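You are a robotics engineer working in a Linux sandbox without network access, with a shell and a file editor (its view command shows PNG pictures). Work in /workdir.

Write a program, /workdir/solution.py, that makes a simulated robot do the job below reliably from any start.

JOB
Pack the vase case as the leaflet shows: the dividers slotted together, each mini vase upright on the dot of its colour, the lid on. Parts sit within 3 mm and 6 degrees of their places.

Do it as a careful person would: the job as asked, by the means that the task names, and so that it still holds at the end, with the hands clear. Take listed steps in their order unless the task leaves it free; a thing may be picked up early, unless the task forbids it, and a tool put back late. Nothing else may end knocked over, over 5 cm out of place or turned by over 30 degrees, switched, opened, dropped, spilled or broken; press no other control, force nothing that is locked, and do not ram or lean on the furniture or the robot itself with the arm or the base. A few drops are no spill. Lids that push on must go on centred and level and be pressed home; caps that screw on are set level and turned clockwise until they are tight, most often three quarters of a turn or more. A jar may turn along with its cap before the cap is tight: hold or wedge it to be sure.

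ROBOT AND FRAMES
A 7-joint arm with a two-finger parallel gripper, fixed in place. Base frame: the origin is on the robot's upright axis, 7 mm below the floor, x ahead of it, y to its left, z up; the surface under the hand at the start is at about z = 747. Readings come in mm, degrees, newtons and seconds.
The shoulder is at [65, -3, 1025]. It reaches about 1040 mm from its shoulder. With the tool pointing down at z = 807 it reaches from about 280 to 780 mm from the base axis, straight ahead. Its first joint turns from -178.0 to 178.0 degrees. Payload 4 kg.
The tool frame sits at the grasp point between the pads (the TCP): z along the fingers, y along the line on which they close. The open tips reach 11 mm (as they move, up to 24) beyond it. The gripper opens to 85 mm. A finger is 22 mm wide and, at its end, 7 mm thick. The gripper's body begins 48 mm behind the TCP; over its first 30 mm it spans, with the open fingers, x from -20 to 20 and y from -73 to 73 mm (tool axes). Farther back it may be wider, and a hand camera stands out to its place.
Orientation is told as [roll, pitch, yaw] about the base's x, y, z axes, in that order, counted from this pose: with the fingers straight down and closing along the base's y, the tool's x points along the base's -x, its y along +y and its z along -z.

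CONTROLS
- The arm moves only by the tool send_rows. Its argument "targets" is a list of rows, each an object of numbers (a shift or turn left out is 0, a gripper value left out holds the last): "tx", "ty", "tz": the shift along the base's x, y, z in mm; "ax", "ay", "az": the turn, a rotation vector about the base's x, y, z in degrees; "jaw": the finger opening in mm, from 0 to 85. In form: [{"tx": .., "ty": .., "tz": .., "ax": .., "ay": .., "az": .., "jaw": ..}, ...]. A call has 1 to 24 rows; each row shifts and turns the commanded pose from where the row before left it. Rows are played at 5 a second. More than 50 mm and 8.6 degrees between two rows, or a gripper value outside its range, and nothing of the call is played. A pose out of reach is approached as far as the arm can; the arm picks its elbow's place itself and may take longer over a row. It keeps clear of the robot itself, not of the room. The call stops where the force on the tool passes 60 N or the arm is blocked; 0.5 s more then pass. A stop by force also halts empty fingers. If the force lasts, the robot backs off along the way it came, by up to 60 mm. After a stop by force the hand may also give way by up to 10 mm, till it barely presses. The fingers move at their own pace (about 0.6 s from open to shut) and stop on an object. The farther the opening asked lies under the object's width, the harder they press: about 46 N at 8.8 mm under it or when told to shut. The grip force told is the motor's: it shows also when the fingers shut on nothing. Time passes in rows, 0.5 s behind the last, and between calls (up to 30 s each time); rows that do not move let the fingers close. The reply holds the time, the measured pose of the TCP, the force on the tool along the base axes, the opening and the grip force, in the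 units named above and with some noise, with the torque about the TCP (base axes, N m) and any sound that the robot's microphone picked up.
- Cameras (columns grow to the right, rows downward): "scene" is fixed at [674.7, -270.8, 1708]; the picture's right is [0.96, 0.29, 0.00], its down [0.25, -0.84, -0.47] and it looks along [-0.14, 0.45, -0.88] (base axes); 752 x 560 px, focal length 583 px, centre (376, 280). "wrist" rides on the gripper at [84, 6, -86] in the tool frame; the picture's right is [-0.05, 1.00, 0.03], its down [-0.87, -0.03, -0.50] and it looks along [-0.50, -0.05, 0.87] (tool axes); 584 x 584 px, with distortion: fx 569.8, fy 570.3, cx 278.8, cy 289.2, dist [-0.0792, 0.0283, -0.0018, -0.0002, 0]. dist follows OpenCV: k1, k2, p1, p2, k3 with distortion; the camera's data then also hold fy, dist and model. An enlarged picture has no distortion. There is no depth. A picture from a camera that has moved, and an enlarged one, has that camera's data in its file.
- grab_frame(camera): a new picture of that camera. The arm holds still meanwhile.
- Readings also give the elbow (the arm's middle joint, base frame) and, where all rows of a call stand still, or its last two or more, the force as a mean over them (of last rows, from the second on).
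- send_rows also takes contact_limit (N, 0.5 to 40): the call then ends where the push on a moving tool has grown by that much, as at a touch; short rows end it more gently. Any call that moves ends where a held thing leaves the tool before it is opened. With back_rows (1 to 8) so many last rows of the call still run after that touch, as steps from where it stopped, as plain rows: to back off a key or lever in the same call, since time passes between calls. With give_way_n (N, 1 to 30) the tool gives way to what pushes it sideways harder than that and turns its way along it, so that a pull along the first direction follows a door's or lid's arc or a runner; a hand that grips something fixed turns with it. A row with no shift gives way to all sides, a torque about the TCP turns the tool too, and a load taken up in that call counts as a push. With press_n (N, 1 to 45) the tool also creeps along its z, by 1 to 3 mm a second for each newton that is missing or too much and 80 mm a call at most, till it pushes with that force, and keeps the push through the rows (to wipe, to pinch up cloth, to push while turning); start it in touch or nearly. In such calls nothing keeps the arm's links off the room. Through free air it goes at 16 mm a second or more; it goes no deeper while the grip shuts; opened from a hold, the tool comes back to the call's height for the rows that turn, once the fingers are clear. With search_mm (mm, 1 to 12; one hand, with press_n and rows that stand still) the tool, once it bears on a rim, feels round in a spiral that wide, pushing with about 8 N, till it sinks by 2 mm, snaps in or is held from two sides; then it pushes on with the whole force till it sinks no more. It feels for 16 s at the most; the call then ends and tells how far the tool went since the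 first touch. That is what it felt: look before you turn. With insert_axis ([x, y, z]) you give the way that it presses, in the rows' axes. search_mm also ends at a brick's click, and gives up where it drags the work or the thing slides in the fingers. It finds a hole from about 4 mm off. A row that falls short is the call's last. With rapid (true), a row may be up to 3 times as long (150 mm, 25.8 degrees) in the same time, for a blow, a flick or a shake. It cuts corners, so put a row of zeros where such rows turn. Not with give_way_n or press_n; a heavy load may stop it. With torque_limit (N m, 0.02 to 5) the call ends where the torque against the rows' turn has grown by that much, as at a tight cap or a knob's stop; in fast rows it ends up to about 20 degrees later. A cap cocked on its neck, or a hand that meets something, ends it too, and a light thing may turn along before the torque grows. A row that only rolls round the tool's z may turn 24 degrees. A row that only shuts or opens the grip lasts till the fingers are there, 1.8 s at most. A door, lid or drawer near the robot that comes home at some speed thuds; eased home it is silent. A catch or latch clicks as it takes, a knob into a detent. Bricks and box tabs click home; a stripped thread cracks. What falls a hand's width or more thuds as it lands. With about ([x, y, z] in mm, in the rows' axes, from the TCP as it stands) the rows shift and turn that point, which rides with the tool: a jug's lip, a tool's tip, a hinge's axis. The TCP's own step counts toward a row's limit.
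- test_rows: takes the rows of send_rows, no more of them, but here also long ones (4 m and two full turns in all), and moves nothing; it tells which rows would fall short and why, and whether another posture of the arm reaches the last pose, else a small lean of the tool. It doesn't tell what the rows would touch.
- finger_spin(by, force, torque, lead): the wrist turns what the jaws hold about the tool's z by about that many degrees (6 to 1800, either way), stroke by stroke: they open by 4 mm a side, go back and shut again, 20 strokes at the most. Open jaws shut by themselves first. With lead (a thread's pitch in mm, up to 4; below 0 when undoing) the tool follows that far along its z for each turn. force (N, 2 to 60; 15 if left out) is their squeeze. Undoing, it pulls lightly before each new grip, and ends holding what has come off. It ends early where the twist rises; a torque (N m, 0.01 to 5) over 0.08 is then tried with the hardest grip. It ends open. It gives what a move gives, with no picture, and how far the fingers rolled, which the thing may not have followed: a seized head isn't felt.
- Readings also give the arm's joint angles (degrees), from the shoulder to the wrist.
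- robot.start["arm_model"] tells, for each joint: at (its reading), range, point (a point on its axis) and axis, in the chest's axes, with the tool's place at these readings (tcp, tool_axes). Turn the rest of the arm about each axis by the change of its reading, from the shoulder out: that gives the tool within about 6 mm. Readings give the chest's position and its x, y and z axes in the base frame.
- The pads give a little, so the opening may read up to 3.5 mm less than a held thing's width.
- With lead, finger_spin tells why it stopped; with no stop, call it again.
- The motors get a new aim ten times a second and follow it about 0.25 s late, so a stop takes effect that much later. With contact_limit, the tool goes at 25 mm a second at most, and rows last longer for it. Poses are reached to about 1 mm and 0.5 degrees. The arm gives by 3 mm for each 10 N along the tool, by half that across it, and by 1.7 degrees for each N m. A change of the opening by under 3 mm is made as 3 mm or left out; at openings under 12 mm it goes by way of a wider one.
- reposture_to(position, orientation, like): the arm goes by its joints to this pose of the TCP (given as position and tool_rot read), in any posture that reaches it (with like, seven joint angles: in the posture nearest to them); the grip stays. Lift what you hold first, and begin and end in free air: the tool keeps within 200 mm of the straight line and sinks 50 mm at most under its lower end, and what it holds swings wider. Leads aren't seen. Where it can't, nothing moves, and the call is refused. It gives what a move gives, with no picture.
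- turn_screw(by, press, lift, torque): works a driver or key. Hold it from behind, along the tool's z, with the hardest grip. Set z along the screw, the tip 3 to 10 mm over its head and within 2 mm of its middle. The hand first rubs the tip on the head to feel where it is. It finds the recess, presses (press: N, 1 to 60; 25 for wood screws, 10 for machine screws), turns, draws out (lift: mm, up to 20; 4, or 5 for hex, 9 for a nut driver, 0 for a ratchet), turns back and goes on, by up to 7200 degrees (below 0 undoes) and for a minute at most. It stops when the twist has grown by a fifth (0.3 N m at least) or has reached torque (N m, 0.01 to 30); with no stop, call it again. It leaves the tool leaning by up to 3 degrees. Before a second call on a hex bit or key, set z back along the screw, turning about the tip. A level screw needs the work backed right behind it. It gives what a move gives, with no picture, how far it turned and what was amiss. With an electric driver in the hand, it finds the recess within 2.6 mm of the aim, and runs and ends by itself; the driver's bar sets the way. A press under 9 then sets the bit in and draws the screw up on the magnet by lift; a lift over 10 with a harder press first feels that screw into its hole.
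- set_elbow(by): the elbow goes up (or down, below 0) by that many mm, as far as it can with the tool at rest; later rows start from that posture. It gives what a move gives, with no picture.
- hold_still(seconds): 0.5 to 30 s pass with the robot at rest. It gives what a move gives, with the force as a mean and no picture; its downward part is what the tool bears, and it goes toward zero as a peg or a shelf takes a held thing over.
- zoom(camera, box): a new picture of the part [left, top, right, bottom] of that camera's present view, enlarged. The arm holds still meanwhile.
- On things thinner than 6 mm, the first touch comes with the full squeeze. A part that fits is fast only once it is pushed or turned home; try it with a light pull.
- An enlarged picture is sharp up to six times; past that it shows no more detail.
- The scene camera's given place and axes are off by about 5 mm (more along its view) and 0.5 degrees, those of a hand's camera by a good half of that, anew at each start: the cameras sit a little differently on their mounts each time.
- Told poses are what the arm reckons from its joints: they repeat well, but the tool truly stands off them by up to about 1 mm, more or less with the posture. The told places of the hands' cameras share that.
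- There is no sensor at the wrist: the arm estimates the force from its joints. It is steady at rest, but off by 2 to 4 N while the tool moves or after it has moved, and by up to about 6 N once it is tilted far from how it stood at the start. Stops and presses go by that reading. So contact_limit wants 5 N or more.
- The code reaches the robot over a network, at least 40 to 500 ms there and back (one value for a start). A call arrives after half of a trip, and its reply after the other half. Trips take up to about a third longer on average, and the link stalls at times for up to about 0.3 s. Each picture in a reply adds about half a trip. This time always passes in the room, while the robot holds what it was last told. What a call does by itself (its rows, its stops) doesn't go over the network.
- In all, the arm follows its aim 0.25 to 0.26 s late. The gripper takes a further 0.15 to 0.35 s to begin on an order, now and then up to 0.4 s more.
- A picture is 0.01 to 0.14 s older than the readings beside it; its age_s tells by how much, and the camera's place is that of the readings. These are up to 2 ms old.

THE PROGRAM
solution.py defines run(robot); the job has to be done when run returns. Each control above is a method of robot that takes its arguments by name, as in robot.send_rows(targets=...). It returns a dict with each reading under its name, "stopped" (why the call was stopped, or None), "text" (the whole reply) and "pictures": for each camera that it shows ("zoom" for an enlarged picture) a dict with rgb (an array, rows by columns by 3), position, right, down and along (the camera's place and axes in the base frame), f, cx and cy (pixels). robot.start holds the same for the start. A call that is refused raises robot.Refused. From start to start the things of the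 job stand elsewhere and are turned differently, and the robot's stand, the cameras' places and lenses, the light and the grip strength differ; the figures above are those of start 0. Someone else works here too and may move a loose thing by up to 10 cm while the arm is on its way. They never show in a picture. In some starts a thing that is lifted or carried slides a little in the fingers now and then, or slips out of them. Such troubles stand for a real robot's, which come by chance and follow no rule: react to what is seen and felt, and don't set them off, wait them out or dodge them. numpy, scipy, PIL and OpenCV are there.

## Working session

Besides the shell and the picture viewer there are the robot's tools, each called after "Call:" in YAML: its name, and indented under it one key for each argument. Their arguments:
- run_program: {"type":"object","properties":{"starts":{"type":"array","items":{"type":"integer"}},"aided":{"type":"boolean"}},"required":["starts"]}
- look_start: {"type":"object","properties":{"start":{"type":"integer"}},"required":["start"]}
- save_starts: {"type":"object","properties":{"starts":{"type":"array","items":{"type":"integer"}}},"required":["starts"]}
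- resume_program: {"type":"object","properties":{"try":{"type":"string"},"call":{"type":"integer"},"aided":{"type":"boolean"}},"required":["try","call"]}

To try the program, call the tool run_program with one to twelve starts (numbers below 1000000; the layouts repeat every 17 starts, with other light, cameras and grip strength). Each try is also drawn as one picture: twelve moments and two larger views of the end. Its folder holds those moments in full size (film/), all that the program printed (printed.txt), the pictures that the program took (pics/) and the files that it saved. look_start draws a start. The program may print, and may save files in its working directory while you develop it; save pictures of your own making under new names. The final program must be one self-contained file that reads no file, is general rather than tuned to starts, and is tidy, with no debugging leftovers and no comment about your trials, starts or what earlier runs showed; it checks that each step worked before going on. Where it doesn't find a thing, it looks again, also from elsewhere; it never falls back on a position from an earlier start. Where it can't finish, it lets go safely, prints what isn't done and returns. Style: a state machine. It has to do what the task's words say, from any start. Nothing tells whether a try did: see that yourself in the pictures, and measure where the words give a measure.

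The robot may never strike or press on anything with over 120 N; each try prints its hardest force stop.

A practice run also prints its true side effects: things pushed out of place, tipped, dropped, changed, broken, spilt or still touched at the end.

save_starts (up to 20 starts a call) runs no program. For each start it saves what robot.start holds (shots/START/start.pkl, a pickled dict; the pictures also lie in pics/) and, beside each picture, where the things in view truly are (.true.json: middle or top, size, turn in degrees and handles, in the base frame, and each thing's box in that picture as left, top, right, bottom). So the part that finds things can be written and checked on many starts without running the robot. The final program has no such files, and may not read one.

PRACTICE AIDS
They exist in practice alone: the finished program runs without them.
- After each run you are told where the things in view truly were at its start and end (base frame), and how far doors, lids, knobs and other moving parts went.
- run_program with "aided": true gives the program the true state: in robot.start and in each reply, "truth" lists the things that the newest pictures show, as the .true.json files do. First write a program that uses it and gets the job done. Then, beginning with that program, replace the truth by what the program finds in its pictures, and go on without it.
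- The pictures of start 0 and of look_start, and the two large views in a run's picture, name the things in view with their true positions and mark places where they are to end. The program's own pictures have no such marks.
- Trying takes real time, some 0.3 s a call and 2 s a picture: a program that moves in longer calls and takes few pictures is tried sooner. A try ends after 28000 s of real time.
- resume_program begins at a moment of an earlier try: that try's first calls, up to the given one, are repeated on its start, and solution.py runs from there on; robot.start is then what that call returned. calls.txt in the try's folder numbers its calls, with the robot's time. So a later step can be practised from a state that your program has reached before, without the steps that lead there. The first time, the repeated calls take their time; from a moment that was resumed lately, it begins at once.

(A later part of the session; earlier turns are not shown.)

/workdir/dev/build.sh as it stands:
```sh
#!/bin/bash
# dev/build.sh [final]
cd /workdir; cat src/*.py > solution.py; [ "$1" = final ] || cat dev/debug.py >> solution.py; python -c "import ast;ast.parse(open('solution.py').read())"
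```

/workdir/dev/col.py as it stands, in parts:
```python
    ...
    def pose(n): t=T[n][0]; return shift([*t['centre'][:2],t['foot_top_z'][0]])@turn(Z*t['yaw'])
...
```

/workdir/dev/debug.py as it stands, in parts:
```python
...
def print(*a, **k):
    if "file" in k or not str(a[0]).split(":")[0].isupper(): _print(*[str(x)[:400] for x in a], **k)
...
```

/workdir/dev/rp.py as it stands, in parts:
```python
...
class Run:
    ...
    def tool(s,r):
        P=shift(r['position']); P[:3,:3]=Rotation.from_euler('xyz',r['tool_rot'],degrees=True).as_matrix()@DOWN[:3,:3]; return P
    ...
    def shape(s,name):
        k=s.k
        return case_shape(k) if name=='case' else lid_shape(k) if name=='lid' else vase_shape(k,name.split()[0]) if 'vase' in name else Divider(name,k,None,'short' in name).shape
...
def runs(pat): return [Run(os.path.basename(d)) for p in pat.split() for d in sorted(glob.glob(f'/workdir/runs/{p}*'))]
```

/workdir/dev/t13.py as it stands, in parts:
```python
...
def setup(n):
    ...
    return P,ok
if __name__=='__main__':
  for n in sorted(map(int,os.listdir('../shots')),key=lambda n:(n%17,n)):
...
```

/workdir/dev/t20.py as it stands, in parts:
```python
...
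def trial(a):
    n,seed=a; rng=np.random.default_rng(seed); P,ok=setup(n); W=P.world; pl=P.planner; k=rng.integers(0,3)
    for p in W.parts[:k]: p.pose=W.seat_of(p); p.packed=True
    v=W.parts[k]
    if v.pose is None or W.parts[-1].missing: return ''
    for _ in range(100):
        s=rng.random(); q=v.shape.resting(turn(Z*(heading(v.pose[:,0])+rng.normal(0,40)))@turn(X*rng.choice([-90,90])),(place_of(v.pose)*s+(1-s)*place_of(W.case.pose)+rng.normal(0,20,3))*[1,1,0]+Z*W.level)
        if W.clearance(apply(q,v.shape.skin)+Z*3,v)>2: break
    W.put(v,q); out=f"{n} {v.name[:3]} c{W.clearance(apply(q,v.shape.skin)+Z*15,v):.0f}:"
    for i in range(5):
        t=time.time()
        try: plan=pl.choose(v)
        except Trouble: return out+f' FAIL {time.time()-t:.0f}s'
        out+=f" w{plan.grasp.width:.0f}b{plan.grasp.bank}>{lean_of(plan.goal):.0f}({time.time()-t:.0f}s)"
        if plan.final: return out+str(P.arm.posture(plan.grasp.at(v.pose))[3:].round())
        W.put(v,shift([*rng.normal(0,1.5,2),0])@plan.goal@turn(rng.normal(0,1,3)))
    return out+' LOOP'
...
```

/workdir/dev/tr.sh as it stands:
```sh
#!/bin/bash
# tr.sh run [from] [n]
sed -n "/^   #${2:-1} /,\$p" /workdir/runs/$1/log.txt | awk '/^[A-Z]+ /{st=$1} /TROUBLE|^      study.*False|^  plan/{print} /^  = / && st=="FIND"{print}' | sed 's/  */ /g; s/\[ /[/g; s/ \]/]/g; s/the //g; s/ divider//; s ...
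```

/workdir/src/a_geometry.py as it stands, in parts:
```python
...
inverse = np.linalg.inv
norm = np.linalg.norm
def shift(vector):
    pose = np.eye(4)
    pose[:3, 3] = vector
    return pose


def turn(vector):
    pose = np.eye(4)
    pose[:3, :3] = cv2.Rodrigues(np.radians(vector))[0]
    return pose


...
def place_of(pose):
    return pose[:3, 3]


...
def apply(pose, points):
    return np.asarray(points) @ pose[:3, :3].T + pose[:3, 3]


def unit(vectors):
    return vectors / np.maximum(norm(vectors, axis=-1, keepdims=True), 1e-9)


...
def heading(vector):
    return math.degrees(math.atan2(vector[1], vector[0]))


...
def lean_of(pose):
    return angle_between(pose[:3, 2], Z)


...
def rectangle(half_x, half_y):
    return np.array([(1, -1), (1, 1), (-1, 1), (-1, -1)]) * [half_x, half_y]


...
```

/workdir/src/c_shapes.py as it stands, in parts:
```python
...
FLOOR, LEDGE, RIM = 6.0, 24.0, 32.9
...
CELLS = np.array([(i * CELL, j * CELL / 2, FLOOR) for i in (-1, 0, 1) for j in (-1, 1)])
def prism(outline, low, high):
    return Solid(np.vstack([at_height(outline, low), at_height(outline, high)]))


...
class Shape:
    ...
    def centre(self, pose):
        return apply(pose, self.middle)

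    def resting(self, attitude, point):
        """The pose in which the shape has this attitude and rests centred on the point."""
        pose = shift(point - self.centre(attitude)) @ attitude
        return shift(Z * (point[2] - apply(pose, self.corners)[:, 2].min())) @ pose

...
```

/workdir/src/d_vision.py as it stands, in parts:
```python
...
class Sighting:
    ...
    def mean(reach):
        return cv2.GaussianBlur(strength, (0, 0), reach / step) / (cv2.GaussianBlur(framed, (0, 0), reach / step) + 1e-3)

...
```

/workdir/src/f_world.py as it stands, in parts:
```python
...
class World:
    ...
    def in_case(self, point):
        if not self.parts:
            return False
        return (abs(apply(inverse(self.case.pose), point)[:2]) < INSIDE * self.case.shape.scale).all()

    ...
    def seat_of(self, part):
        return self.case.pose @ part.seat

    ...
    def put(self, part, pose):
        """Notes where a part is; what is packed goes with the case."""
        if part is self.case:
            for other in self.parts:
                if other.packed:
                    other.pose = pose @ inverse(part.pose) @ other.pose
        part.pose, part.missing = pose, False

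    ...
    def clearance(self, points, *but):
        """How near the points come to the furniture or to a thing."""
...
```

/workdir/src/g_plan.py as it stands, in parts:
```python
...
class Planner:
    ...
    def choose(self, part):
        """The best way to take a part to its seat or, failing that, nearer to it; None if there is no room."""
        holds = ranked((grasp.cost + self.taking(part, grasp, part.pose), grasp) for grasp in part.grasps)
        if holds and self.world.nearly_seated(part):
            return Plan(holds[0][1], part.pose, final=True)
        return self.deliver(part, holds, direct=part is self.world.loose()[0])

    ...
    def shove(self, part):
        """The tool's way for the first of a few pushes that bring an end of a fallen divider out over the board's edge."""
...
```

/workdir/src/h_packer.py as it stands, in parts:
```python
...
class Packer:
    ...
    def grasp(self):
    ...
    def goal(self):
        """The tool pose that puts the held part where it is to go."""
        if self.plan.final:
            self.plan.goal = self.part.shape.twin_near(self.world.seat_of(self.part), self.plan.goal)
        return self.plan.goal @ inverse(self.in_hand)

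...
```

```bash
cd /workdir/dev && cat debug.py | cut -c1-260
```

```text
# ================= dev only =================
import pickle, time, traceback, sys, io
np.set_printoptions(suppress=True, precision=2, linewidth=200)
LOG = open("log.txt", "w")
def log(*a):
    print(*a, file=LOG); LOG.flush()
_print = print
def print(*a, **k):
    if "file" in k or not str(a[0]).split(":")[0].isupper(): _print(*[str(x)[:400] for x in a], **k)
class Spy:
    def __init__(s, robot):
        s.robot, s.start, s.Refused, s.calls, s.truth, s.npic = robot, robot.start, robot.Refused, [], None, 0
    def __getattr__(s, name):
        def call(**k):
            try: r = getattr(s.robot, name)(**k)
            except s.Refused as e:
                s.calls.append((name, k, str(e))); log("   REFUSED", name, e); raise
            if r.get("pictures"): s.npic += 1; s.truth = r.get("truth")
            q = dict(r); q["pictures"] = {c: {a: b for a, b in p.items() if a != "rgb"} for c, p in (r.get("pictures") or {}).items()}
            s.calls.append((name, k, q))
            if name in ("grab_frame", "zoom"): log(f"   #{len(s.calls)} pic {s.npic}")
            else: log(f"   #{len(s.calls)} {name} n={len(k.get('targets', []))} lim={k.get('contact_limit')} t={r.get('t')} p={r.get('position')} r={r.get('tool_rot')} F={r.get('contact_force')} w={r.get('gripper_width')} {r.get('finger_force')}N", r["stopped"
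            return r
        return call
def truth_of(spy, part):
    T = collections.defaultdict(list)
    for t in spy.truth or []: T[t["name"]].append(t)
    key = {"case": "vase case", "lid": "lid"}.get(part.name, " ".join(part.name.split()[-2:-1]))
    ts = [t for k, tt in T.items() for t in tt if key in k and "board" not in k and (part.name != "case" or k == "vase case")]
    return min(ts, key=lambda t: norm(part.shape.centre(part.pose) - t["centre"])) if ts and part.pose is not None else None
def versus(spy, part):
    t = truth_of(spy, part)
    if not t: return ""
    n = 360 / len(part.shape.symmetries)
    return f"ERR {part.shape.centre(part.pose) - t['centre']} yaw {(heading(part.pose[:, 0]) - t['yaw'] + n / 2) % n - n / 2:.1f} lean {lean_of(part.pose):.1f}/{t['tilt']}"
_fit, _cal, FITS, LAST = fit, calibrate, [], [0, 0]
def fit(view, shape, guess, *a, **k):
    s = _fit(view, shape, guess, *a, **k); who = sys._getframe(1).f_code.co_name
    LAST[0] = max(LAST[0], s.support)
    if who not in ("<genexpr>", "recognise", "<listcomp>", "measure_seated", "settled"):
        d = inverse(guess) @ s.pose
        W = PACKER.world; name = next((p.name for p in W.parts if p.shape is shape), "case")
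        FITS.append(dict(n=len(PACKER.robot.calls), who=who, name=name, guess=guess, pose=s.pose, sup=s.support, shown=s.shown))
        log(f"      fit {who} {shape.groups[0].paint} sup {s.support:.2f} shown {s.shown:.2f} n {len(s.match.points)} d {place_of(d)} {turn_of(d)}")
    return s
def calibrate(*a):
    r = _cal(*a); log("CAL", place_of(r[0]), turn_of(r[0]), place_of(r[1]), round(lean_of(r[1]), 2), r[2:]); return r
def run(robot):
    spy = Spy(robot); P = Packer(spy); t0 = time.process_time(); globals()["PACKER"] = P
    def wrapstate(name):
        f = getattr(P, name)
        def g():
            log(f"{name.upper()} {P.part.name if P.part else ''} cpu {time.process_time() - t0:.0f}")
            try: return f()
            except Trouble as e:
                log(f"  TROUBLE #{len(spy.calls)} {name}:", str(e)[:90]); raise
            finally:
                if name in ("find", "carry", "check") and P.part.pose is not None: log("  =", P.part.name, place_of(P.part.pose), versus(spy, P.part))
                if name in ("calibrate", "carry", "check") and P.world.case.pose is not None: log("  = case", place_of(P.world.case.pose), versus(spy, P.world.case))
                if name == "grasp" and P.plan and P.plan is not LAST[1]: LAST[1] = P.plan; log("  plan", place_of(P.plan.grasp.tool), f"pitch {angle_between(P.plan.grasp.tool[:3, 2], -Z):.0f}", f"w {P.plan.grasp.width:.1f} bank {P.plan.grasp.bank}", P.plan.fin
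                if name == "seat": d = inverse(P.plan.goal) @ P.arm.pose @ P.in_hand; log("  seated", place_of(d), turn_of(d))
        setattr(P, name, g)
    wl, sr = P.watch_load, P.world.measure_seated
    def watch_load(view):
        before = P.in_hand; wl(view); part = P.part; t = truth_of(spy, part); tool = P.arm.pose
        m = Match(view, part.shape, part.pose, 1, []) if 0 else None
        nominal = part.shape.centre(inverse(P.plan.grasp.tool)); d = P.in_hand @ P.plan.grasp.tool
        FITS.append(dict(n=len(spy.calls), who="load", name=part.name, guess=tool @ before, pose=part.pose, sup=LAST[0], shown=0))
        log("      load", part.name.split()[0], "est", part.shape.centre(P.in_hand) - nominal, turn_of(d), f"sup {LAST[0]:.2f}", *(("true", apply(inverse(tool), t["centre"]) - nominal, t["tilt"], f"/{lean_of(part.pose):.1f}") if t else ()), "KEPT" if before is
    def sits_right(view, part):
        LAST[0] = 0; r = sr(view, part); FITS.append(dict(n=len(spy.calls), who="sits", name=part.name, guess=part.pose, pose=part.pose, sup=LAST[0], shown=r))
        d = inverse(part.shape.twin_near(P.world.seat_of(part), part.pose)) @ part.pose; log("      sits", part.name.split()[0], r and ('ok' if P.world.seated(part) else 'OFF'), f"{LAST[0]:.2f}", place_of(d).round(1), turn_of(d).round(1)); return r
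    P.watch_load = lambda view: (LAST.__setitem__(0, 0), watch_load(view)); P.world.measure_seated = sits_right
    for cls in (Part,):
        def refit(part, view, world, fo=cls.__dict__["refit"]):
            g = part.pose; s = fo(part, view, world); d = inverse(g) @ s.pose; who = sys._getframe(1).f_code.co_name
            if who == "refit": return s
            FITS.append(dict(n=len(spy.calls), who="follow", name=part.name, guess=g, pose=s.pose, sup=s.support, shown=s.shown))
            if who != "review" or s.support < part.needed: log(f"      {who} {part.name.split()[0]} sup {s.support:.2f} shown {s.shown:.2f} d {place_of(d).round(1)} {turn_of(d).round(1)}")
            return s
        cls.refit = refit
    dis = P.world.discover_in_space
    def discover_in_space(views, part, near):
        LAST[0] = 0; r = dis(views, part, near); log("      study", part.name, r, f"{LAST[0]:.2f}"); return r
    P.world.discover_in_space = discover_in_space
    def slide(part, *a, f=Divider.slide):
        r = f(part, *a); log(f"      gauge {r:.1f} {a[-1]}"); return r
    Divider.slide = slide
    for st in State:
        if st is not State.DONE: wrapstate(st.name.lower())
    try: P.run()
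    except Exception: log(traceback.format_exc()); print(traceback.format_exc()[-400:])
    finally:
        st = dict(robot.start); st["pictures"] = {c: {a: b for a, b in p.items() if a != "rgb"} for c, p in st["pictures"].items()}
        pickle.dump((st, spy.calls), open("calls.pkl", "wb")); pickle.dump(FITS, open("fits.pkl", "wb"))
```

```bash
cd /workdir/dev && cat > t27.py <<'E'
"""flat dividers anywhere: simulate push + plan chains"""
from t13 import *
from multiprocessing import Pool
def stands(W):
    k=W.case.shape.scale; W.stands=[prism(rectangle(h*k,8)+np.array([x,y])*k,0,8) for x,y,h in((-211,62,29),(-211,118,29),(0,95,42.5))]
def trial(a):
    n,seed=a; rng=np.random.default_rng(seed); P,ok=setup(n); W=P.world; pl=P.planner; k=rng.integers(0,3); stands(W)
    for p in W.parts[:k]: p.pose=W.seat_of(p); p.packed=True
    v=W.parts[k]
    if v.pose is None or W.parts[-1].missing: return ''
    for _ in range(100):
        s=rng.random()**.5; q=v.shape.resting(turn(Z*(heading(v.pose[:,0])+rng.normal(0,25)))@turn(X*rng.choice([-90,90])),(place_of(v.pose)*s+(1-s)*place_of(W.case.pose)+rng.normal(0,20,3))*[1,1,0]+Z*W.level)
        if W.clearance(apply(q,v.shape.skin)+Z*3,v)>1 and not W.in_case(v.shape.centre(q)): break
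    W.put(v,q); loc=lambda:'%d,%d/%d'%(*apply(inverse(W.board),v.shape.centre(v.pose))[:2],heading((inverse(W.board)@v.pose)[:,0])%180)
    out=f"{n} {v.name[:3]} {loc()}:"
    for i in range(12):
        t=time.time()
        plan=pl.choose(v)
        if not plan:
            try: way=pl.shove(v)
            except Trouble: return out+f' FAIL {time.time()-t:.0f}s'
            L=len(way); q=way[-1]@inverse(way[1])@v.pose; c=v.shape.centre(q)
            W.put(v,shift(c+[*rng.normal(0,1+.2*L,2),0])@turn(Z*rng.normal(0,2+.5*L))@shift(-c)@q); out+=f" P{loc()}({time.time()-t:.0f})"; continue
        out+=f" w{plan.grasp.width:.0f}>{lean_of(plan.goal):.0f}({time.time()-t:.0f})"
        if plan.final: return out+' OK'
        W.put(v,shift([*rng.normal(0,1.5,2),0])@plan.goal@turn(rng.normal(0,1,3)))
    return out+' LOOP'
if __name__=='__main__':
    with Pool(os.cpu_count()) as p: print('\n'.join(p.map(trial,[(n,n+100*int(sys.argv[1])) for n in range(17)])))
E
time python t27.py 0
```

```text
0 sec -71,-21/32: P-90,-53/86(1) P-97,-147/86(0) w29>90(12) w2>0(0) OK
1 fir -138,11/0: P-136,-152/177(1) P-109,-129/97(1) P-102,-151/89(0) w29>90(13) w2>0(0) OK
2 sec -169,22/175: FAIL 0s
3 sec -108,-37/12: P-105,-51/39(5) P-119,-36/87(4) P-148,-36/82(1) P-165,-145/80(0) P-159,-144/90(11) P-154,-142/78(11) P-149,-112/87(11) FAIL 11s
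4 sec -129,70/49: P-146,76/81(2) P-174,-100/100(1) P-165,-147/91(0) w29>90(11) w2>0(0) OK
5 sec -115,84/158: P-157,74/60(7) P-171,74/84(1) FAIL 0s
6 fir -103,29/116: P-39,-97/119(1) P-47,-105/144(1) P-79,-147/141(0) P-59,-133/101(0) P-59,-141/97(0) w29>90(13) w2>0(0) OK
7 sec -154,39/4: FAIL 8s
8 sec -119,89/21: P-98,79/86(2) P-105,-98/104(1) P-96,-139/105(0) P-102,-141/87(11) P-92,-142/86(11) P-99,-143/92(11) P-87,-146/92(11) P-75,-144/97(11) P-68,-143/78(10) P-75,-143/85(10) P-95,-145/85(10) P-147,-140/91(10) LOOP
9 fir -147,27/142: FAIL 0s
10 sec -194,7/171: P-379,26/176(0) w28>90(9) w2>0(0) OK
11 lon -10,54/177: P109,47/3(3) P282,49/7(1) P291,29/34(1) P326,-23/25(0) P322,-4/174(0) P369,-10/178(0) w28>90(11) w2>0(0) OK
12 fir -190,31/178: FAIL 0s
13 sec -138,65/67: FAIL 8s
14 lon -30,54/9: FAIL 7s
15 sec -138,38/167: FAIL 0s
16 fir -186,17/38: P-143,45/35(3) P-93,83/39(2) P-78,74/69(2) P-131,-97/72(1) P-149,-154/74(0) P-160,-152/88(12) P-167,-153/93(12) P-109,-150/102(12) w30>90(12) w2>0(0) OK
real	2m56.513s
user	5m27.172s
sys	0m0.396s
```

```bash
cd /workdir && dev/build.sh && cat dev/summ.py
```

```text
"""summ.py run-number: verdict from the last truth (aided) + troubles"""
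import sys,glob,re,pickle,numpy as np,itertools
for d in sorted(glob.glob(f'/workdir/runs/{sys.argv[1]}_start*'),key=lambda d:int(d.split('start')[-1])):
    log=open(d+'/log.txt').read(); tr=re.findall(r'TROUBLE (#\d+) (\w+): (.*)',log)
    def short(m): return re.sub(r'the arm did not arrive: (stopped in row \d+: )?','',m).replace('the ','').replace(' vase','').replace(' divider','')[:44]
    out=[f"{g[0][0]} {k[0]}:{k[1]}"+(f" x{len(g)}" if len(g)>1 else '') for k,g in ((k,list(g)) for k,g in itertools.groupby(tr,key=lambda t:(t[1],short(t[2]))))]
    sl=[]
    for m in re.finditer(r'#(\d+) pic \d+\n\s+load (\w+) est \[(.*?)\] \[(.*?)\] sup (\S+)(?: true \[(.*?)\] (\d+) /(\S+))?',log):
        e=np.array(m[3].split(),float); t=np.array(m[6].split(),float) if m[6] else e
        if np.abs(t).max()>2.5 or np.abs(t-e).max()>2.2 or (m[7] and abs(float(m[7])-float(m[8]))>2.5): sl.append(f"#{m[1]} {m[2]} e{e.round().astype(int)} t{t.round().astype(int)} {m[7] or ''}/{m[8] or ''}")
    print(d.split('/')[-1],'lid' if 'CHOOSE lid' in log else 'NOT DONE','CRASH' if 'Traceback' in log else '','heard:'+','.join(re.findall(r"N .*\['(\w+)",log)) if "['" in log else '','; '.join(out[:7]))
    if sl: print('      slides:','; '.join(sl[:4]),len(sl))
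```

Call:
run_program:
  starts: [13,131,8,140]
  aided: true

```text
start 13: the program ran to its end; ended at 763 s after 423 calls; force stops 0; side effects: none; picture: runs/027_start13/film.png
truly, at the start (base frame, mm): vase case middle [329.0, 328.0, 774.0], turned 84.0 degrees; long divider middle [446.0, 484.0, 772.0], turned 141.0 degrees; short divider middle [280.0, 604.0, 772.0], turned 140.0 degrees; short divider middle [294.0, 633.0, 772.0], turned 158.0 degrees; red mini vase middle [670.0, 376.0, 785.0], turned 111.0 degrees; orange mini vase middle [246.0, 454.0, 785.0], turned 139.0 degrees; yellow mini vase middle [532.0, 257.0, 785.0], turned -7.0 degrees; green mini vase middle [664.0, 104.0, 785.0], turned -40.0 degrees; blue mini vase middle [569.0, 84.0, 785.0], turned 87.0 degrees; purple mini vase middle [644.0, 204.0, 785.0], turned -117.0 degrees; clear case lid middle [128.0, 504.0, 789.0], turned 65.0 degrees; blue project board middle [404.0, 419.0, 757.0], turned -40.0 degrees
truly, at the end (base frame, mm): vase case middle [329.0, 329.0, 774.0], turned 84.0 degrees; long divider middle [330.0, 328.0, 778.0], turned 84.0 degrees; short divider middle [327.0, 303.0, 778.0], turned -6.0 degrees; short divider middle [332.0, 353.0, 778.0], turned 175.0 degrees; red mini vase middle [299.0, 282.0, 791.0], turned 174.0 degrees; orange mini vase middle [304.0, 332.0, 791.0], turned 173.0 degrees; yellow mini vase middle [308.0, 379.0, 791.0], turned -5.0 degrees; green mini vase middle [350.0, 276.0, 791.0], turned -6.0 degrees; blue mini vase middle [354.0, 326.0, 791.0], turned 83.0 degrees; purple mini vase middle [360.0, 376.0, 791.0], turned -97.0 degrees; clear case lid middle [329.0, 329.0, 812.0], turned 84.0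 degrees; blue project board middle [404.0, 419.0, 757.0], turned -40.0 degrees; vase case leaflet middle [531.0, 699.0, 881.0], turned -44.0 degrees

start 131: the program ran to its end; ended at 548 s after 261 calls; force stops 0; side effects: none; picture: runs/027_start131/film.png
truly, at the start (base frame, mm): vase case middle [489.0, 387.0, 763.0], turned 49.0 degrees; long divider middle [615.0, 433.0, 761.0], turned 138.0 degrees; short divider middle [470.0, 549.0, 761.0], turned 140.0 degrees; short divider middle [494.0, 563.0, 761.0], turned 126.0 degrees; red mini vase middle [640.0, 108.0, 774.0], turned -79.0 degrees; orange mini vase middle [880.0, 124.0, 774.0], turned 79.0 degrees; yellow mini vase middle [825.0, 155.0, 774.0], turned 31.0 degrees; green mini vase middle [702.0, 320.0, 774.0], turned 57.0 degrees; blue mini vase middle [605.0, 261.0, 774.0], turned 4.0 degrees; purple mini vase middle [732.0, 67.0, 774.0], turned -109.0 degrees; clear case lid middle [279.0, 506.0, 778.0], turned 16.0 degrees; blue project board middle [549.0, 345.0, 746.0], turned -48.0 degrees
truly, at the end (base frame, mm): vase case middle [490.0, 388.0, 763.0], turned 49.0 degrees; long divider middle [490.0, 388.0, 767.0], turned -131.0 degrees; short divider middle [473.0, 369.0, 767.0], turned -40.0 degrees; short divider middle [505.0, 407.0, 767.0], turned 139.0 degrees; red mini vase middle [439.0, 367.0, 780.0], turned -40.0 degrees; orange mini vase middle [471.0, 405.0, 780.0], turned 140.0 degrees; yellow mini vase middle [505.0, 443.0, 780.0], turned 49.0 degrees; green mini vase middle [477.0, 334.0, 780.0], turned 139.0 degrees; blue mini vase middle [509.0, 372.0, 780.0], turned 49.0 degrees; purple mini vase middle [542.0, 410.0, 780.0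], turned -41.0 degrees; clear case lid middle [490.0, 388.0, 801.0], turned 49.0 degrees; blue project board middle [549.0, 345.0, 746.0], turned -48.0 degrees; vase case leaflet middle [769.0, 588.0, 871.0], turned -45.0 degrees

start 8: the program ran to its end; ended at 880 s after 508 calls; force stops 0; side effects: none; picture: runs/027_start8/film.png
truly, at the start (base frame, mm): vase case middle [464.0, 265.0, 766.0], turned -64.0 degrees; long divider middle [582.0, 364.0, 764.0], turned 132.0 degrees; short divider middle [421.0, 495.0, 764.0], turned 132.0 degrees; short divider middle [442.0, 532.0, 764.0], turned 130.0 degrees; red mini vase middle [793.0, 62.0, 776.0], turned -48.0 degrees; orange mini vase middle [713.0, 272.0, 776.0], turned 161.0 degrees; yellow mini vase middle [630.0, 239.0, 776.0], turned 114.0 degrees; green mini vase middle [765.0, -69.0, 762.0], turned -149.0 degrees; blue mini vase middle [549.0, -8.0, 771.0], turned 4.0 degrees; purple mini vase middle [511.0, 111.0, 776.0], turned 94.0 degrees; clear case lid middle [306.0, 467.0, 780.0], turned -81.0 degrees
truly, at the end (base frame, mm): vase case middle [465.0, 266.0, 766.0], turned -64.0 degrees; long divider middle [465.0, 266.0, 769.0], turned -64.0 degrees; short divider middle [476.0, 244.0, 769.0], turned 26.0 degrees; short divider middle [454.0, 287.0, 769.0], turned 27.0 degrees; red mini vase middle [466.0, 321.0, 782.0], turned -64.0 degrees; orange mini vase middle [487.0, 277.0, 782.0], turned 117.0 degrees; yellow mini vase middle [509.0, 233.0, 782.0], turned -153.0 degrees; green mini vase middle [421.0, 299.0, 782.0], turned 26.0 degrees; blue mini vase middle [444.0, 256.0, 782.0], turned -153.0 degrees; purple mini vase middle [465.0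, 212.0, 782.0], turned 27.0 degrees; clear case lid middle [466.0, 266.0, 802.0], turned -63.0 degrees; blue project board middle [513.0, 302.0, 749.0], turned -48.0 degrees; vase case leaflet middle [792.0, 476.0, 874.0], turned -47.0 degrees

start 140: the program ran to its end; ended at 501 s after 256 calls; force stops 0; side effects: none; picture: runs/027_start140/film.png
truly, at the start (base frame, mm): vase case middle [430.0, 271.0, 764.0], turned 63.0 degrees; long divider middle [556.0, 378.0, 762.0], turned 136.0 degrees; short divider middle [353.0, 496.0, 762.0], turned 126.0 degrees; short divider middle [434.0, 550.0, 762.0], turned 145.0 degrees; red mini vase middle [706.0, 270.0, 775.0], turned -72.0 degrees; orange mini vase middle [581.0, 111.0, 775.0], turned -39.0 degrees; yellow mini vase middle [764.0, 234.0, 775.0], turned -136.0 degrees; green mini vase middle [616.0, 211.0, 775.0], turned 85.0 degrees; blue mini vase middle [660.0, -73.0, 775.0], turned 16.0 degrees; purple mini vase middle [733.0, 40.0, 775.0], turned -97.0 degrees; clear case lid middle [188.0, 459.0, 779.0], turned -154.0 degrees; blue project board middle [488.0, 307.0, 747.0], turned -44.0 degrees
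truly, at the end (base frame, mm): vase case middle [430.0, 271.0, 764.0], turned 63.0 degrees; long divider middle [430.0, 271.0, 768.0], turned -117.0 degrees; short divider middle [418.0, 248.0, 768.0], turned -27.0 degrees; short divider middle [442.0, 293.0, 768.0], turned -27.0 degrees; red mini vase middle [384.0, 237.0, 781.0], turned -27.0 degrees; orange mini vase middle [407.0, 282.0, 781.0], turned -27.0 degrees; yellow mini vase middle [432.0, 327.0, 781.0], turned -27.0 degrees; green mini vase middle [430.0, 214.0, 781.0], turned 153.0 degrees; blue mini vase middle [451.0, 258.0, 781.0], turned 64.0 degrees; purple mini vase middle [477.0, 304.0, 781.0], turned -27.0 degrees; clear case lid middle [430.0, 270.0, 802.0], turned -117.0 degrees; blue project board middle [488.0, 307.0, 747.0], turned -44.0 degrees; vase case leaflet middle [640.0, 594.0, 871.0], turned -51.0 degrees
```

```bash
cd /workdir && python dev/summ.py 027 | cut -c1-420; grep -c "sits.*OFF" runs/027*/log.txt;  grep -c "sits.*False" runs/027*/log.txt; dev/tr.sh 027_start13 1 22
```

```text
027_start8 lid   
      slides: #43 long e[2 0 0] t[3 0 0] 0/0.2; #479 green e[ 2  0 -2] t[-1 -1  0] 0/0.9 2
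027_start13 lid   
      slides: #81 second e[0 0 0] t[-4  0  0] 0/0.4; #83 second e[-4  0  0] t[-4  0 -1] 0/0.4; #86 second e[-4  0  0] t[-4 -1  0] 0/0.2; #139 yellow e[ 3  0 -2] t[ 0  0 -1] 0/1.4 6
027_start131 lid   
      slides: #61 first e[0 0 0] t[-3  0  0] 0/0.1; #63 first e[-3  0  0] t[-3  0  1] 0/0.1; #66 first e[-3  0  0] t[-3  0  0] 0/0.1 3
027_start140 lid   #196 seat:blue does not line up with its place
      slides: #84 second e[0 0 0] t[-4  0  0] 0/0.3; #86 second e[-4  0  0] t[-4  0  0] 0/0.2; #89 second e[-4  0  0] t[-4  0 -1] 0/0.1; #190 blue e[ 2  0 -1] t[-1  0  1] 0/0.9 8
runs/027_start13/log.txt:9
runs/027_start131/log.txt:0
runs/027_start140/log.txt:0
runs/027_start8/log.txt:0
runs/027_start13/log.txt:0
runs/027_start131/log.txt:0
runs/027_start140/log.txt:0
runs/027_start8/log.txt:0
 = long [446 483 757] ERR [0 -0 -0] yaw -0 lean 0/0
 plan [-12 0 38] pitch 0 w 2 bank 0 True [329 327 763]
 = first [294 632 757] ERR [0 -0 -0] yaw -0 lean 0/0
 plan [-25 0 38] pitch 0 w 2 bank 0 True [331 352 763]
 = second [279 603 757] ERR [-0 -0 -0] yaw 1 lean 0/0
 plan [-25 0 38] pitch 0 w 2 bank 0 True [326 302 763]
 = yellow vase [532 256 757] ERR [0 -0 -0] yaw -0 lean 0/0
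 plan [0 0 54] pitch 0 w 43 bank 0 True [309 380 763]
 = orange vase [246 453 757] ERR [0 -0 -0] yaw 0 lean 0/0
 plan [0 0 54] pitch 0 w 43 bank 0 True [303 330 763]
 = red vase [670 374 757] ERR [0 -1 -0] yaw -0 lean 0/0
 plan [-3 -3 55] pitch 15 w 43 bank 0 True [298 280 763]
 = purple vase [644 203 757] ERR [0 -0 -0] yaw -0 lean 0/0
 plan [0 0 54] pitch 0 w 43 bank 0 True [359 375 763]
 = blue vase [568 83 757] ERR [-0 -0 -0] yaw -0 lean 0/0
 plan [0 0 54] pitch 0 w 43 bank 0 True [354 325 763]
 = green vase [663 102 757] ERR [-0 -1 -0] yaw -0 lean 0/0
 plan [0 0 54] pitch 0 w 43 bank 0 True [349 275 763]
 = lid [129 502 757] ERR [1 -1 -0] yaw -0 lean 0/0
 plan [0 0 72] pitch 0 w 17 bank 0 True [329 328 781]
```

```bash
cd /workdir && grep -B3 "sits.*OFF" runs/027_start13/log.txt | grep -E "OFF|pic" | cut -c1-110 | head -20; for r in 13 140 8; do echo $r; grep -E "load (yel|ora|red|pur|blu|gre)" runs/027_start$r/log.txt | sed 's/  */ /g' | cut -c1-130; done
```

```text
      sits yellow OFF 0.84 [-1.3 -2.3 -0. ] [0.  0.  0.8]
   #152 pic 39
      sits yellow OFF 0.90 [-1.1 -2.4 -0. ] [ 0.  -0.   0.5]
      sits yellow OFF 0.87 [-1.3 -2.3 -0. ] [0.  0.  0.8]
   #202 pic 46
      sits yellow OFF 0.88 [-1.2 -2.4 -0. ] [ 0.  -0.   0.6]
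      sits yellow OFF 0.89 [-1.3 -2.3 -0. ] [0.  0.  0.9]
   #300 pic 58
      sits yellow OFF 0.90 [-1.2 -2.4 -0. ] [ 0.  -0.   0.6]
      sits yellow OFF 0.93 [-1.3 -2.3 -0. ] [-0.   0.   0.8]
      sits yellow OFF 0.91 [-1.3 -2.3 -0. ] [0.  0.  0.8]
   #400 pic 71
      sits yellow OFF 0.92 [-1.2 -2.3 -0. ] [ 0.  -0.   0.6]
13
 load yellow est [ 0.31 -0.16 -0.92] [ 0.14 -1.34 -0.29] sup 0.90 true [ 0.25 -0.8 -0.4 ] 0 /1.5 
 load yellow est [ 2.57 -0.1 -2.22] [ 0.14 -0.37 0.02] sup 0.82 true [-0.05 -0.47 -0.59] 0 /1.4 
 load yellow est [ 3.83 -0.47 -3.11] [0.88 1.36 1.09] sup 0.84 true [-0.33 -0.36 -0.71] 0 /1.8 
 load yellow est [ 2.63 -0.54 -2.65] [1.17 1.39 0.5 ] sup 0.73 true [ 0.96 -0.76 -1.22] 0 /0.5 
 load orange est [-0.03 -0.12 -0.28] [ 0.11 -1.08 -0.44] sup 0.90 true [ 1.1 -0.14 0.03] 0 /1.0 
 load orange est [-0.58 -0.23 -1.5 ] [ 0.07 -2.6 -0.01] sup 0.88 true [ 1.22 -0.14 -1.63] 0 /1.8 
 load red est [-0.81 -0.18 -0.4 ] [ 0.06 -0.81 -0.05] sup 0.88 true [-0.47 -0.19 0.19] 0 /0.6 
 load red est [-0.69 -0.26 -1.25] [ 0.32 -1.42 0.11] sup 0.92 true [ 0.85 -0.1 -1.27] 0 /0.7 
 load purple est [ 0.03 -0.13 -1.09] [ 0.03 -1.16 -0.31] sup 0.91 true [ 0.18 -0.25 -0.66] 0 /1.0 
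 load purple est [-0.47 -0.13 -3.09] [ 0.08 -2.45 0.54] sup 0.83 true [ 0.3 -0.83 -3.19] 0 /1.3 
 load blue est [-0.47 -0.15 -0.36] [ 0.07 -1.09 0.71] sup 0.92 true [ 0.06 -0.47 -0.52] 0 /1.3 
 load blue est [-1.65 -0.12 -1.12] [ 0.05 -3.49 1.37] sup 0.91 true [-0.58 -0.98 -1.39] 0 /2.1 
 load green est [-0.55 -0.06 0.5 ] [-0.17 -0.79 -0.12] sup 0.89 true [-0.04 0.07 0.45] 0 /0.6 
 load green est [-1.35 -0.09 -0.41] [-0.17 -2.24 0.12] sup 0.86 true [-0.23 -0.57 -0.87] 0 /1.4 
140
 load yellow est [-0.14 -0.01 0.88] [-0.05 -0.56 0.06] sup 0.92 true [ 0.44 -0.54 0.65] 0 /0.5 
 load yellow est [ 0.08 -0.01 0.32] [-0.18 -1.02 0.28] sup 0.96 true [ 0.71 -0.53 0.27] 0 /0.6 
 load orange est [ 0.35 -0.06 -0.19] [ 0.04 -1.01 -0.34] sup 0.90 true [0.04 0.48 0.48] 0 /1.2 
 load orange est [-0.27 -0.05 0.24] [ 0.23 -1.94 -0. ] sup 0.93 true [-0.12 0.32 0.37] 0 /1.1 
 load red est [ 0.67 -0.08 -0.38] [ 0.22 -1.09 0.1 ] sup 0.90 true [ 0.06 -0.57 1.17] 0 /1.1 
 load red est [-0.35 -0.14 0.16] [ 0.22 -2.65 -0.05] sup 0.97 true [ 0.16 0.01 -0.05] 0 /1.7 
 load purple est [0.05 0.03 0.65] [-0.21 -0.73 0.17] sup 0.93 true [ 0.75 -0.35 1.4 ] 0 /0.9 
 load purple est [0.25 0.01 0.14] [-0.32 -1.54 0.34] sup 0.91 true [-0.01 -0.39 0.51] 0 /0.9 
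 load blue est [ 0.08 -0. 0.41] [-0.22 -0.98 0.15] sup 0.92 true [-0.6 -0.5 1.84] 0 /1.2 
 load blue est [ 1.57 -0.25 -0.61] [ 0.56 -0.42 0.42] sup 0.93 true [-0.77 -0.37 0.75] 0 /0.9 
 load blue est [ 2.29 -0.45 -1.08] [1.03 0.05 0.64] sup 0.90 true [-1.21 -0.1 0.84] 1 /0.8 
 load blue est [-0.6 0.01 1.06] [ 0.2 -1.47 0.06] sup 0.90 true [-0.39 -0.43 0.94] 1 /1.9 
 load blue est [ 0.05 -0.01 0.02] [-0.05 -1.86 0.47] sup 0.86 true [-0.31 0.13 0.68] 1 /0.7 
 load blue est [ 1.23 -0.27 -0.67] [ 0.63 -1.34 0.51] sup 0.94 true [-1. -0.48 0.73] 0 /0.7 
 load blue est [ 2.27 -0.45 -1.25] [ 1.15 -0.5 0.64] sup 0.91 true [-0.71 -0.34 0.62] 1 /0.8 
 load blue est [ 2.92 -0.56 -1.59] [1.45 0.24 0.63] sup 0.88 true [-1.15 0.18 1. ] 1 /0.9 
 load green est [ 0.45 -0.02 -0.62] [ 0.04 -0.93 0.49] sup 0.90 true [ 0.37 0.21 -0.07] 0 /0.9 
 load green est [ 0.25 0. -0.47] [-0.03 -1.49 0.61] sup 0.92 true [ 0.92 0.07 -0.4 ] 0 /1.0 
8
 load yellow est [ 0.03 -0.1 0.21] [-0.07 -1.28 0.07] sup 0.91 true [ 0.23 -0.34 0.32] 0 /1.4 
 load yellow est [ 0.59 -0.27 -0.31] [ 0.39 -1.39 0.72] sup 0.95 true [ 0.59 -0.6 0.39] 0 /0.6 
 load orange est [-0.42 0.02 0.05] [-0.25 -1.1 0.45] sup 0.93 true [-0.13 -0.12 0.8 ] 0 /1.0 
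 load orange est [-1.26 0.25 0.58] [-0.31 -2.42 0.56] sup 0.97 true [-1.28 -0.66 0.33] 0 /1.4 
 load red est [-0.84 0.12 1.92] [ 0.23 -0.53 -0.59] sup 0.90 true [-0.45 0.05 1.41] 0 /0.6 
 load red est [ 0.13 -0.02 -0.14] [-0.05 -0.14 0.05] sup 0.90 true [ 0.32 -0.5 -0.85] 0 /0.4 
 load red est [ 0.54 -0.04 -0.74] [-0.15 -0.1 0.21] sup 0.97 true [ 0.09 -0.13 -1.16] 1 /0.2 
 load purple est [-0.64 0.09 -0.31] [-0.04 -1.02 0.13] sup 0.91 true [-0.24 -0.27 -0.16] 0 /1.0 
 load purple est [ 0.22 -0.07 -0.9 ] [ 0.5 -0.97 0.57] sup 0.92 true [-1.45 -0.01 -0.13] 0 /0.5 
 load purple est [ 0.44 -0.18 -1.22] [ 0.81 -1.14 0.65] sup 0.93 true [-1.25 -0.62 0.1 ] 0 /0.4 
 load blue est [-0.87 0.08 1.45] [-0.31 0.41 1.03] sup 0.97 true [-0.82 1.31 2.15] 1 /0.6 
 load blue est [-1.58 0.15 2.15] [-0.36 -0.59 0.79] sup 0.83 true [-1.1 0.43 1.7 ] 0 /0.8 
 load green est [-0.84 0.25 0.07] [-0.68 0.18 0.13] sup 0.90 true [-1.35 0.02 0.67] 92 /91.9 
 load green est [-0.17 0.02 0.85] [ 0.4 0.12 -0.39] sup 0.98 true [-0.23 -0.14 1.03] 1 /0.6 
 load green est [ 0.45 0.02 -0.35] [ 0.07 -1.05 0.16] sup 0.90 true [-0.11 -0.87 0.16] 0 /0.8 
 load green est [ 1.76 -0.28 -1.53] [ 0.76 -0.72 0.08] sup 0.93 true [-0.67 -0.52 0.08] 0 /0.9 
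 load green est [ 1.3 -0.38 -1.48] [ 1.09 -1.01 0.36] sup 0.94 true [-0.07 -0.03 -0.26] 0 /0.5 
```

```bash
cd /workdir/dev && cat > t28.py <<'E'
"""in-hand estimate at release vs. measured after release"""
from rp import *
rows=[]
for R in runs('020_ 021_ 022_ 027_'):
    F=R.fits
    for i,f in enumerate(F):
        if f['who']=='load' and 'vase' in f['name']:
            nx=[g for g in F[i+1:] if g['name']==f['name'] and g['who'] in('load','sits')][:1]
            if not nx or nx[0]['who']!='sits' or nx[0]['sup']<.7 or nx[0]['n']>f['n']+8: continue
            g=nx[0]; c=[[h for h in F if h['name']=='case' and h['n']<=q['n'] and h['sup']>.5 and h['shown']>.2][-1]['pose'] for q in (f,g)]
            r=next(c_[2] for c_ in R.calls[:f['n']][::-1] if 'gripper_width' in c_[2]); tool=R.tool(r); eye=place_of(tool@R.mount@R.C)
            up=Z*27; a=apply(inverse(c[0])@f['pose'],up); b=apply(inverse(c[1])@g['pose'],up); ray=a-apply(inverse(c[0]),eye)
            h=a[2]-27-FLOOR*R.k; u=unit(ray*[1,1,0]); v=np.cross(Z,u); cell=min(CELLS*R.k,key=lambda q:norm(q-b))
            a2=a-ray*h/ray[2]
            rows.append([int(R.d.split('/')[-1][:3]),h,(a-b)@u,(a-b)@v,(a2-b)@u,norm((b-cell)[:2]),(b-cell)@u,(b-cell)@v,r['contact_force'][2]])
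rows=np.array(rows); np.set_printoptions(precision=2,suppress=True)
print('      h   e_u  e_v  e2_u  off off_u off_v Fz')
for k in (20,21,22,27):
    q=rows[rows[:,0]==k][:,1:]; print(k,len(q),'mean',q.mean(0),'\n     sd',q.std(0),'\n    max',abs(q).max(0))
print(np.polyfit(rows[:,1],rows[:,2],1),np.sort(rows[:,5])[-12:])
E
python t28.py
```

```text
      h   e_u  e_v  e2_u  off off_u off_v Fz/workdir/dev/t28.py:19: RuntimeWarning: Mean of empty slice.
  q=rows[rows[:,0]==k][:,1:]; print(k,len(q),'mean',q.mean(0),'\n     sd',q.std(0),'\n    max',abs(q).max(0))
numpy/_core/_methods.py:136: RuntimeWarning: invalid value encountered in divide
  ret = um.true_divide(
numpy/_core/_methods.py:222: RuntimeWarning: Degrees of freedom <= 0 for slice
  ret = _var(a, axis=axis, dtype=dtype, out=out, ddof=ddof,
numpy/_core/_methods.py:180: RuntimeWarning: invalid value encountered in divide
  arrmean = um.true_divide(arrmean, div, out=arrmean,
numpy/_core/_methods.py:211: RuntimeWarning: invalid value encountered in divide
  ret = um.true_divide(
Traceback (most recent call last):
  File "/workdir/dev/t28.py", line 19, in <module>
    q=rows[rows[:,0]==k][:,1:]; print(k,len(q),'mean',q.mean(0),'\n     sd',q.std(0),'\n    max',abs(q).max(0))
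                                                                                                 ~~~~~~~~~~^^^
ValueError: zero-size array to reduction operation maximum which has no identity
```

```bash
cd /workdir && sed -n '/^def edges_near/,/^def space_lines/p' src/d_vision.py; sed -n '/def squashed/,/def centre/p;/^def vase_shape/,/^def lid_shape/p' src/c_shapes.py; cat dev/t24.py
```

```text
def edges_near(view, shape, pose, span, shown):
    """For the shown samples of a shape: the plane of sight through the likeliest edge, its weight, and mm per pixel."""
    points, owners = shape.points[shown], shape.owners[shown]
    pixels, density = view.project(apply(pose, points))
    along = unit(view.project(apply(pose, points + 0.1 * shape.tangents[shown]))[0] - pixels)
    outward = view.project(apply(pose, points + 0.1 * shape.outward[shown]))[0] - pixels
    across = along[:, ::-1] * [1, -1]
    across *= np.where((across * outward).sum(axis=1, keepdims=True) < 0, -1, 1)
    reach = np.clip(span * density, 2.5, 60)[:, None]
    steps = np.arange(-math.ceil(reach.max()) - 3, math.ceil(reach.max()) + 4)
    lines = pixels[:, None] + across[:, None] * steps[:, None]

    colours = sum(sample(view.rgb, lines + k * along[:, None]) for k in (-1, 1)) / 2 + 0.01
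    change = norm(colours[:, 3:-1] ** GAMMA - colours[:, 1:-3] ** GAMMA, axis=2)
    before, here, after = change[:, :-2], change[:, 1:-1], change[:, 2:]
    contrast = norm(np.sqrt(colours[:, 4:-2]) - np.sqrt(colours[:, 2:-4]), axis=2)
    score = (here >= before) * (here > after) * np.clip((contrast - 0.012) / (contrast + 0.03), 0, 1)
    for number, group in enumerate(shape.groups):
        own = owners == number
        if group.paint and own.any():
            paint = sample(view.paint(group.paint), lines[own])
            inner = np.maximum(paint[:, :-6], paint[:, 1:-5])
            outer = np.minimum(paint[:, 6:], paint[:, 5:-1])
            fall = inner * (1 - 0.6 * outer) if group.paint == "wood" else (inner - outer - 0.02) / 0.12
            score[own] *= np.clip(fall, 0, 1)
    steps = steps[3:-3]
    best = (score * np.clip(1 - 0.6 * (steps / reach) ** 2, 0, 1)).argmax(axis=1)
    pick = np.arange(len(best)), best
    bend = np.maximum(2 * here[pick] - before[pick] - after[pick], 1e-6)
    offsets = steps[best] + np.clip((after[pick] - before[pick]) / (2 * bend), -0.5, 0.5)
    found = pixels + across * offsets[:, None]
    return unit(np.cross(view.rays(found), view.rays(found + along))), score[pick], 1 / density


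class Match:
    """The edges in some views that lie within `span` mm of a shape's expected outline."""

    def __init__(self, views, shape, pose, span, blockers):
        outlines = [shape.outline(apply(inverse(pose), view.eye)) for view in views]
        shown = [outline[view.shows(apply(pose, shape.points[outline]), blockers)] for view, outline in zip(views, outlines)]
        source = np.repeat(range(len(views)), list(map(len, shown)))
        self.possible = sum(map(len, outlines))
        self.points, self.owners = shape.points[np.concatenate(shown)], shape.owners[np.concatenate(shown)]
        self.eyes = np.array([view.eye for view in views])[source]
        self.planes, self.weights, self.grain = np.zeros((len(source), 3)), np.zeros(len(source)), np.ones(len(source))
        for number in set(source):
            own = source == number
            self.planes[own], self.weights[own], self.grain[own] = edges_near(views[number], shape, pose, span, shown[number])

    def misses(self, pose):
        """How far each model point is from the plane of sight through its edge."""
        return ((apply(pose, self.points) - self.eyes) * self.planes).sum(axis=1)

    def hits(self, pose, slack=0.45):
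        return (self.weights > 0.12) & (np.abs(self.misses(pose)) < slack + 0.8 * self.grain)


@dataclass
class Sighting:
    pose: np.ndarray
    support: float  # share of the expected edges that were found
    shown: float  # share of the outline that was in view
    merit: float  # found edges less missing ones
    match: Match

    @property
    def error(self):
        """From 0, where strong edges lie all along the outline, to 1."""
        closeness = np.clip(1 - (self.match.misses(self.pose) / (0.5 + self.match.grain)) ** 2, 0, 1)
        return 1 - (np.sqrt(self.match.weights) * closeness).sum() / (len(closeness) + 3)


def best_of(sightings):
    return min(sightings, key=lambda sighting: sighting.error)


def fit(views, shape, guess, freedom, span, blockers=(), axes=np.eye(4)):
    """Moves the shape from the guess onto the views' edges. `freedom` counts along `axes`."""
    centre = shape.centre(guess)
    frame = shift(centre) @ attitude_of(axes)
    local = inverse(frame) @ guess
    stiffness = np.diag(1 / freedom ** 2)
    offset, pose = np.zeros(6), guess
    spans = [span * 0.62 ** k for k in range(8) if span * 0.62 ** k > 1.5] + [1.2, 1.0]
    for span in spans:
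        match = Match(views, shape, pose, span, blockers)
        for softness in (0.6, 0.4, 0.25):
            misses = match.misses(pose)
            weights = match.weights / (1 + (misses / np.maximum(softness * span, 0.6 * match.grain)) ** 2) ** 2
            planes = match.planes @ frame[:3, :3]
            levers = apply(turn(offset[3:]) @ local, match.points)
            slopes = np.hstack([planes, np.radians(np.cross(levers, planes))])
            step = np.linalg.solve((slopes.T * weights) @ slopes + stiffness,
                                   -(slopes.T * weights) @ misses - stiffness @ offset)
            offset = np.r_[offset[:3] + step[:3], turn_of(turn(step[3:]) @ turn(offset[3:]))]
            pose = frame @ displacement(offset) @ local
    hits = match.hits(pose)
    return Sighting(pose, hits.sum() / max(len(hits), 12), len(hits) / max(match.possible, 1),
                    hits.sum() - (~hits).sum(), match)


def recognise(views, shape, guesses, freedom, span, blockers=(), tries=4):
    """Fits the most promising of many guesses; the best sighting comes first."""
    def promise(guess):
        match = Match(views, shape, guess, span, blockers)
        return (match.weights * (1 - 0.5 * np.abs(match.misses(guess)) / span) - 0.25).sum()

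    if len(guesses) > tries:
        guesses = sorted(guesses, key=promise, reverse=True)[:tries]
    return sorted((fit(views, shape, guess, freedom, span, blockers) for guess in guesses), key=lambda s: -s.merit)


def space_lines(first, second, least=15.0):
    def squashed(self, axis, share):
        """The shape as it looks when it is pressed thinner along an axis."""
        press = np.eye(3) - share * np.outer(axis, axis)
        other = copy.copy(self)
        other.points, other.opaque = self.points @ press, [Solid(solid.corners @ press) for solid in self.opaque]
        return other

    def centre(self, pose):
def vase_shape(scale, colour):
    def fourfold(*points):
        return np.vstack([apply(turn(Z * 90 * k), points) for k in range(4)])

    body = Solid(fourfold((16.8, 16.8, 0), (21.9, 0, 12), (14.4, 14.4, 45)))
    collar = Solid(fourfold((22.3, 0, 35.2), (16.3, 14, 45), (16.3, -14, 45), (11.4, 11.4, VASE_HEIGHT)))
    facets = Edges(colour, [*body.creases(), *collar.creases()], 2.0, against_itself=False)
    return Shape(scale, [body, collar], [facets, Edges("dark", mouth_edges(), 2.0)], folds=4)


def lid_shape(scale):
"""held vase estimators against truth"""
from rp import *
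from multiprocessing import Pool
def cases():
    for R in runs('011_ 013_ 022_'):
        last=None
        for f in R.fits:
            if f['who']=='load' and 'vase' in f['name']: yield R,f
def one(i):
    R,f=D[i]; v=R.view(f['n']); T=[t for t in v.truth or [] if tname(t)==f['name']]
    r=next(c[2] for c in R.calls[:f['n']][::-1] if 'gripper_width' in c[2])
    if not T or T[0]['tilt']>8 or r['finger_force']<1: return
    t=T[0]; p=mkpart(R,f['name']); ih=inverse(v.tool)@f['guess']; bl=[(s,P) for n,sh,P in truth_things(R,v) if n!=f['name'] for s in sh.opaque]
    width=np.ptp(apply(attitude_of(ih),p.shape.corners)[:,1]); out=[]
    for share in SH:
        s=fit([v],p.shape.squashed(ih[1,:3],share),shift(t['centre']-p.shape.centre(f['guess']))@f['guess'],p.play,2.4,bl,v.tool)
        out.append([*(v.tool[:3,:3].T@(p.shape.centre(s.pose)-t['centre'])),s.error,lean_of(s.pose)-t['tilt']])
    return dict(run=R.d.split('/')[-1],n=f['n'],name=f['name'],k=R.k,width=width,w=r['gripper_width'],q=r['finger_force'],low=t['centre'][2]-R.level<45,pitch=angle_between(v.tool[:3,2],-Z),out=np.array(out),old=v.tool[:3,:3].T@(p.shape.centre(f['pose'])-t['centre']))
SH=np.arange(-.03,.091,.015)
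if __name__=='__main__':
    D=list(cases())
    with Pool(2) as P: O=[o for o in P.map(one,range(len(D))) if o]
    pickle.dump(O,open('/tmp/t24.pkl','wb'))
    for run,g in itertools.groupby(O,key=lambda o:o['run']):
        g=list(g); s=f"{run:13s} q{np.median([o['q'] for o in g]):4.1f} give{np.median([43*o['k']-o['w'] for o in g]):4.1f}"
        for low in (0,1):
            h=[o for o in g if o['low']==low]
            if h: b=[o['out'][:,3].argmin() for o in h]; E=np.array([o['out'][i,:3] for o,i in zip(h,b)]); s+=f" | n{len(h):2d} sq{np.median(SH[b]):.3f} x{E[:,0].mean():4.1f}±{E[:,0].std():.1f} z{E[:,2].mean():4.1f}±{E[:,2].std():.1f}"
        print(s)
```

```bash
cd /workdir/dev && sed -i "s/runs('020_ 021_ 022_ 027_')/runs(sys.argv[1])/; s/for k in (20,21,22,27):/for k in sorted(set(rows[:,0])):/; s/^from rp import \*/from rp import *\nimport sys/" t28.py && python t28.py '011_ 013_ 020_ 021_ 022_ 027_' 2>&1 | tail -20
```

```text
      h   e_u  e_v  e2_u  off off_u off_v Fz
11.0 25 mean [ 0.69 -0.58 -0.1  -0.11  0.84  0.21  0.11  1.38] 
     sd [0.57 0.82 0.32 0.56 0.56 0.84 0.51 2.  ] 
    max [1.66 1.94 1.   1.48 2.71 2.6  1.25 5.  ]
13.0 36 mean [ 0.89 -0.62  0.08 -0.01  0.94  0.31  0.22  2.66] 
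     sd [0.64 0.95 0.48 0.68 0.56 0.91 0.48 2.09] 
    max [2.36 2.49 1.39 1.99 2.71 2.65 1.27 6.3 ]
21.0 6 mean [ 0.66 -1.08  0.22 -0.61  0.82  0.68 -0.12  2.92] 
     sd [0.54 0.46 0.33 0.27 0.69 0.74 0.34 2.25] 
    max [1.49 1.83 0.92 0.9  1.97 1.94 0.73 5.6 ]
22.0 20 mean [ 1.02 -0.71 -0.02 -0.09  1.04  0.61  0.22  2.52] 
     sd [0.93 0.99 0.36 0.53 0.73 0.87 0.66 2.25] 
    max [3.72 3.93 0.77 1.43 3.29 3.25 1.78 6.3 ]
27.0 24 mean [ 0.44 -0.22  0.02  0.11  0.75  0.11  0.09  3.2 ] 
     sd [0.77 0.98 0.33 0.56 0.62 0.84 0.46 1.75] 
    max [2.95 3.44 0.62 1.31 2.61 2.49 1.05 6.2 ]
[-1.   0.2] [1.56 1.67 1.78 1.97 1.99 2.08 2.43 2.44 2.61 2.71 2.71 3.29]
```

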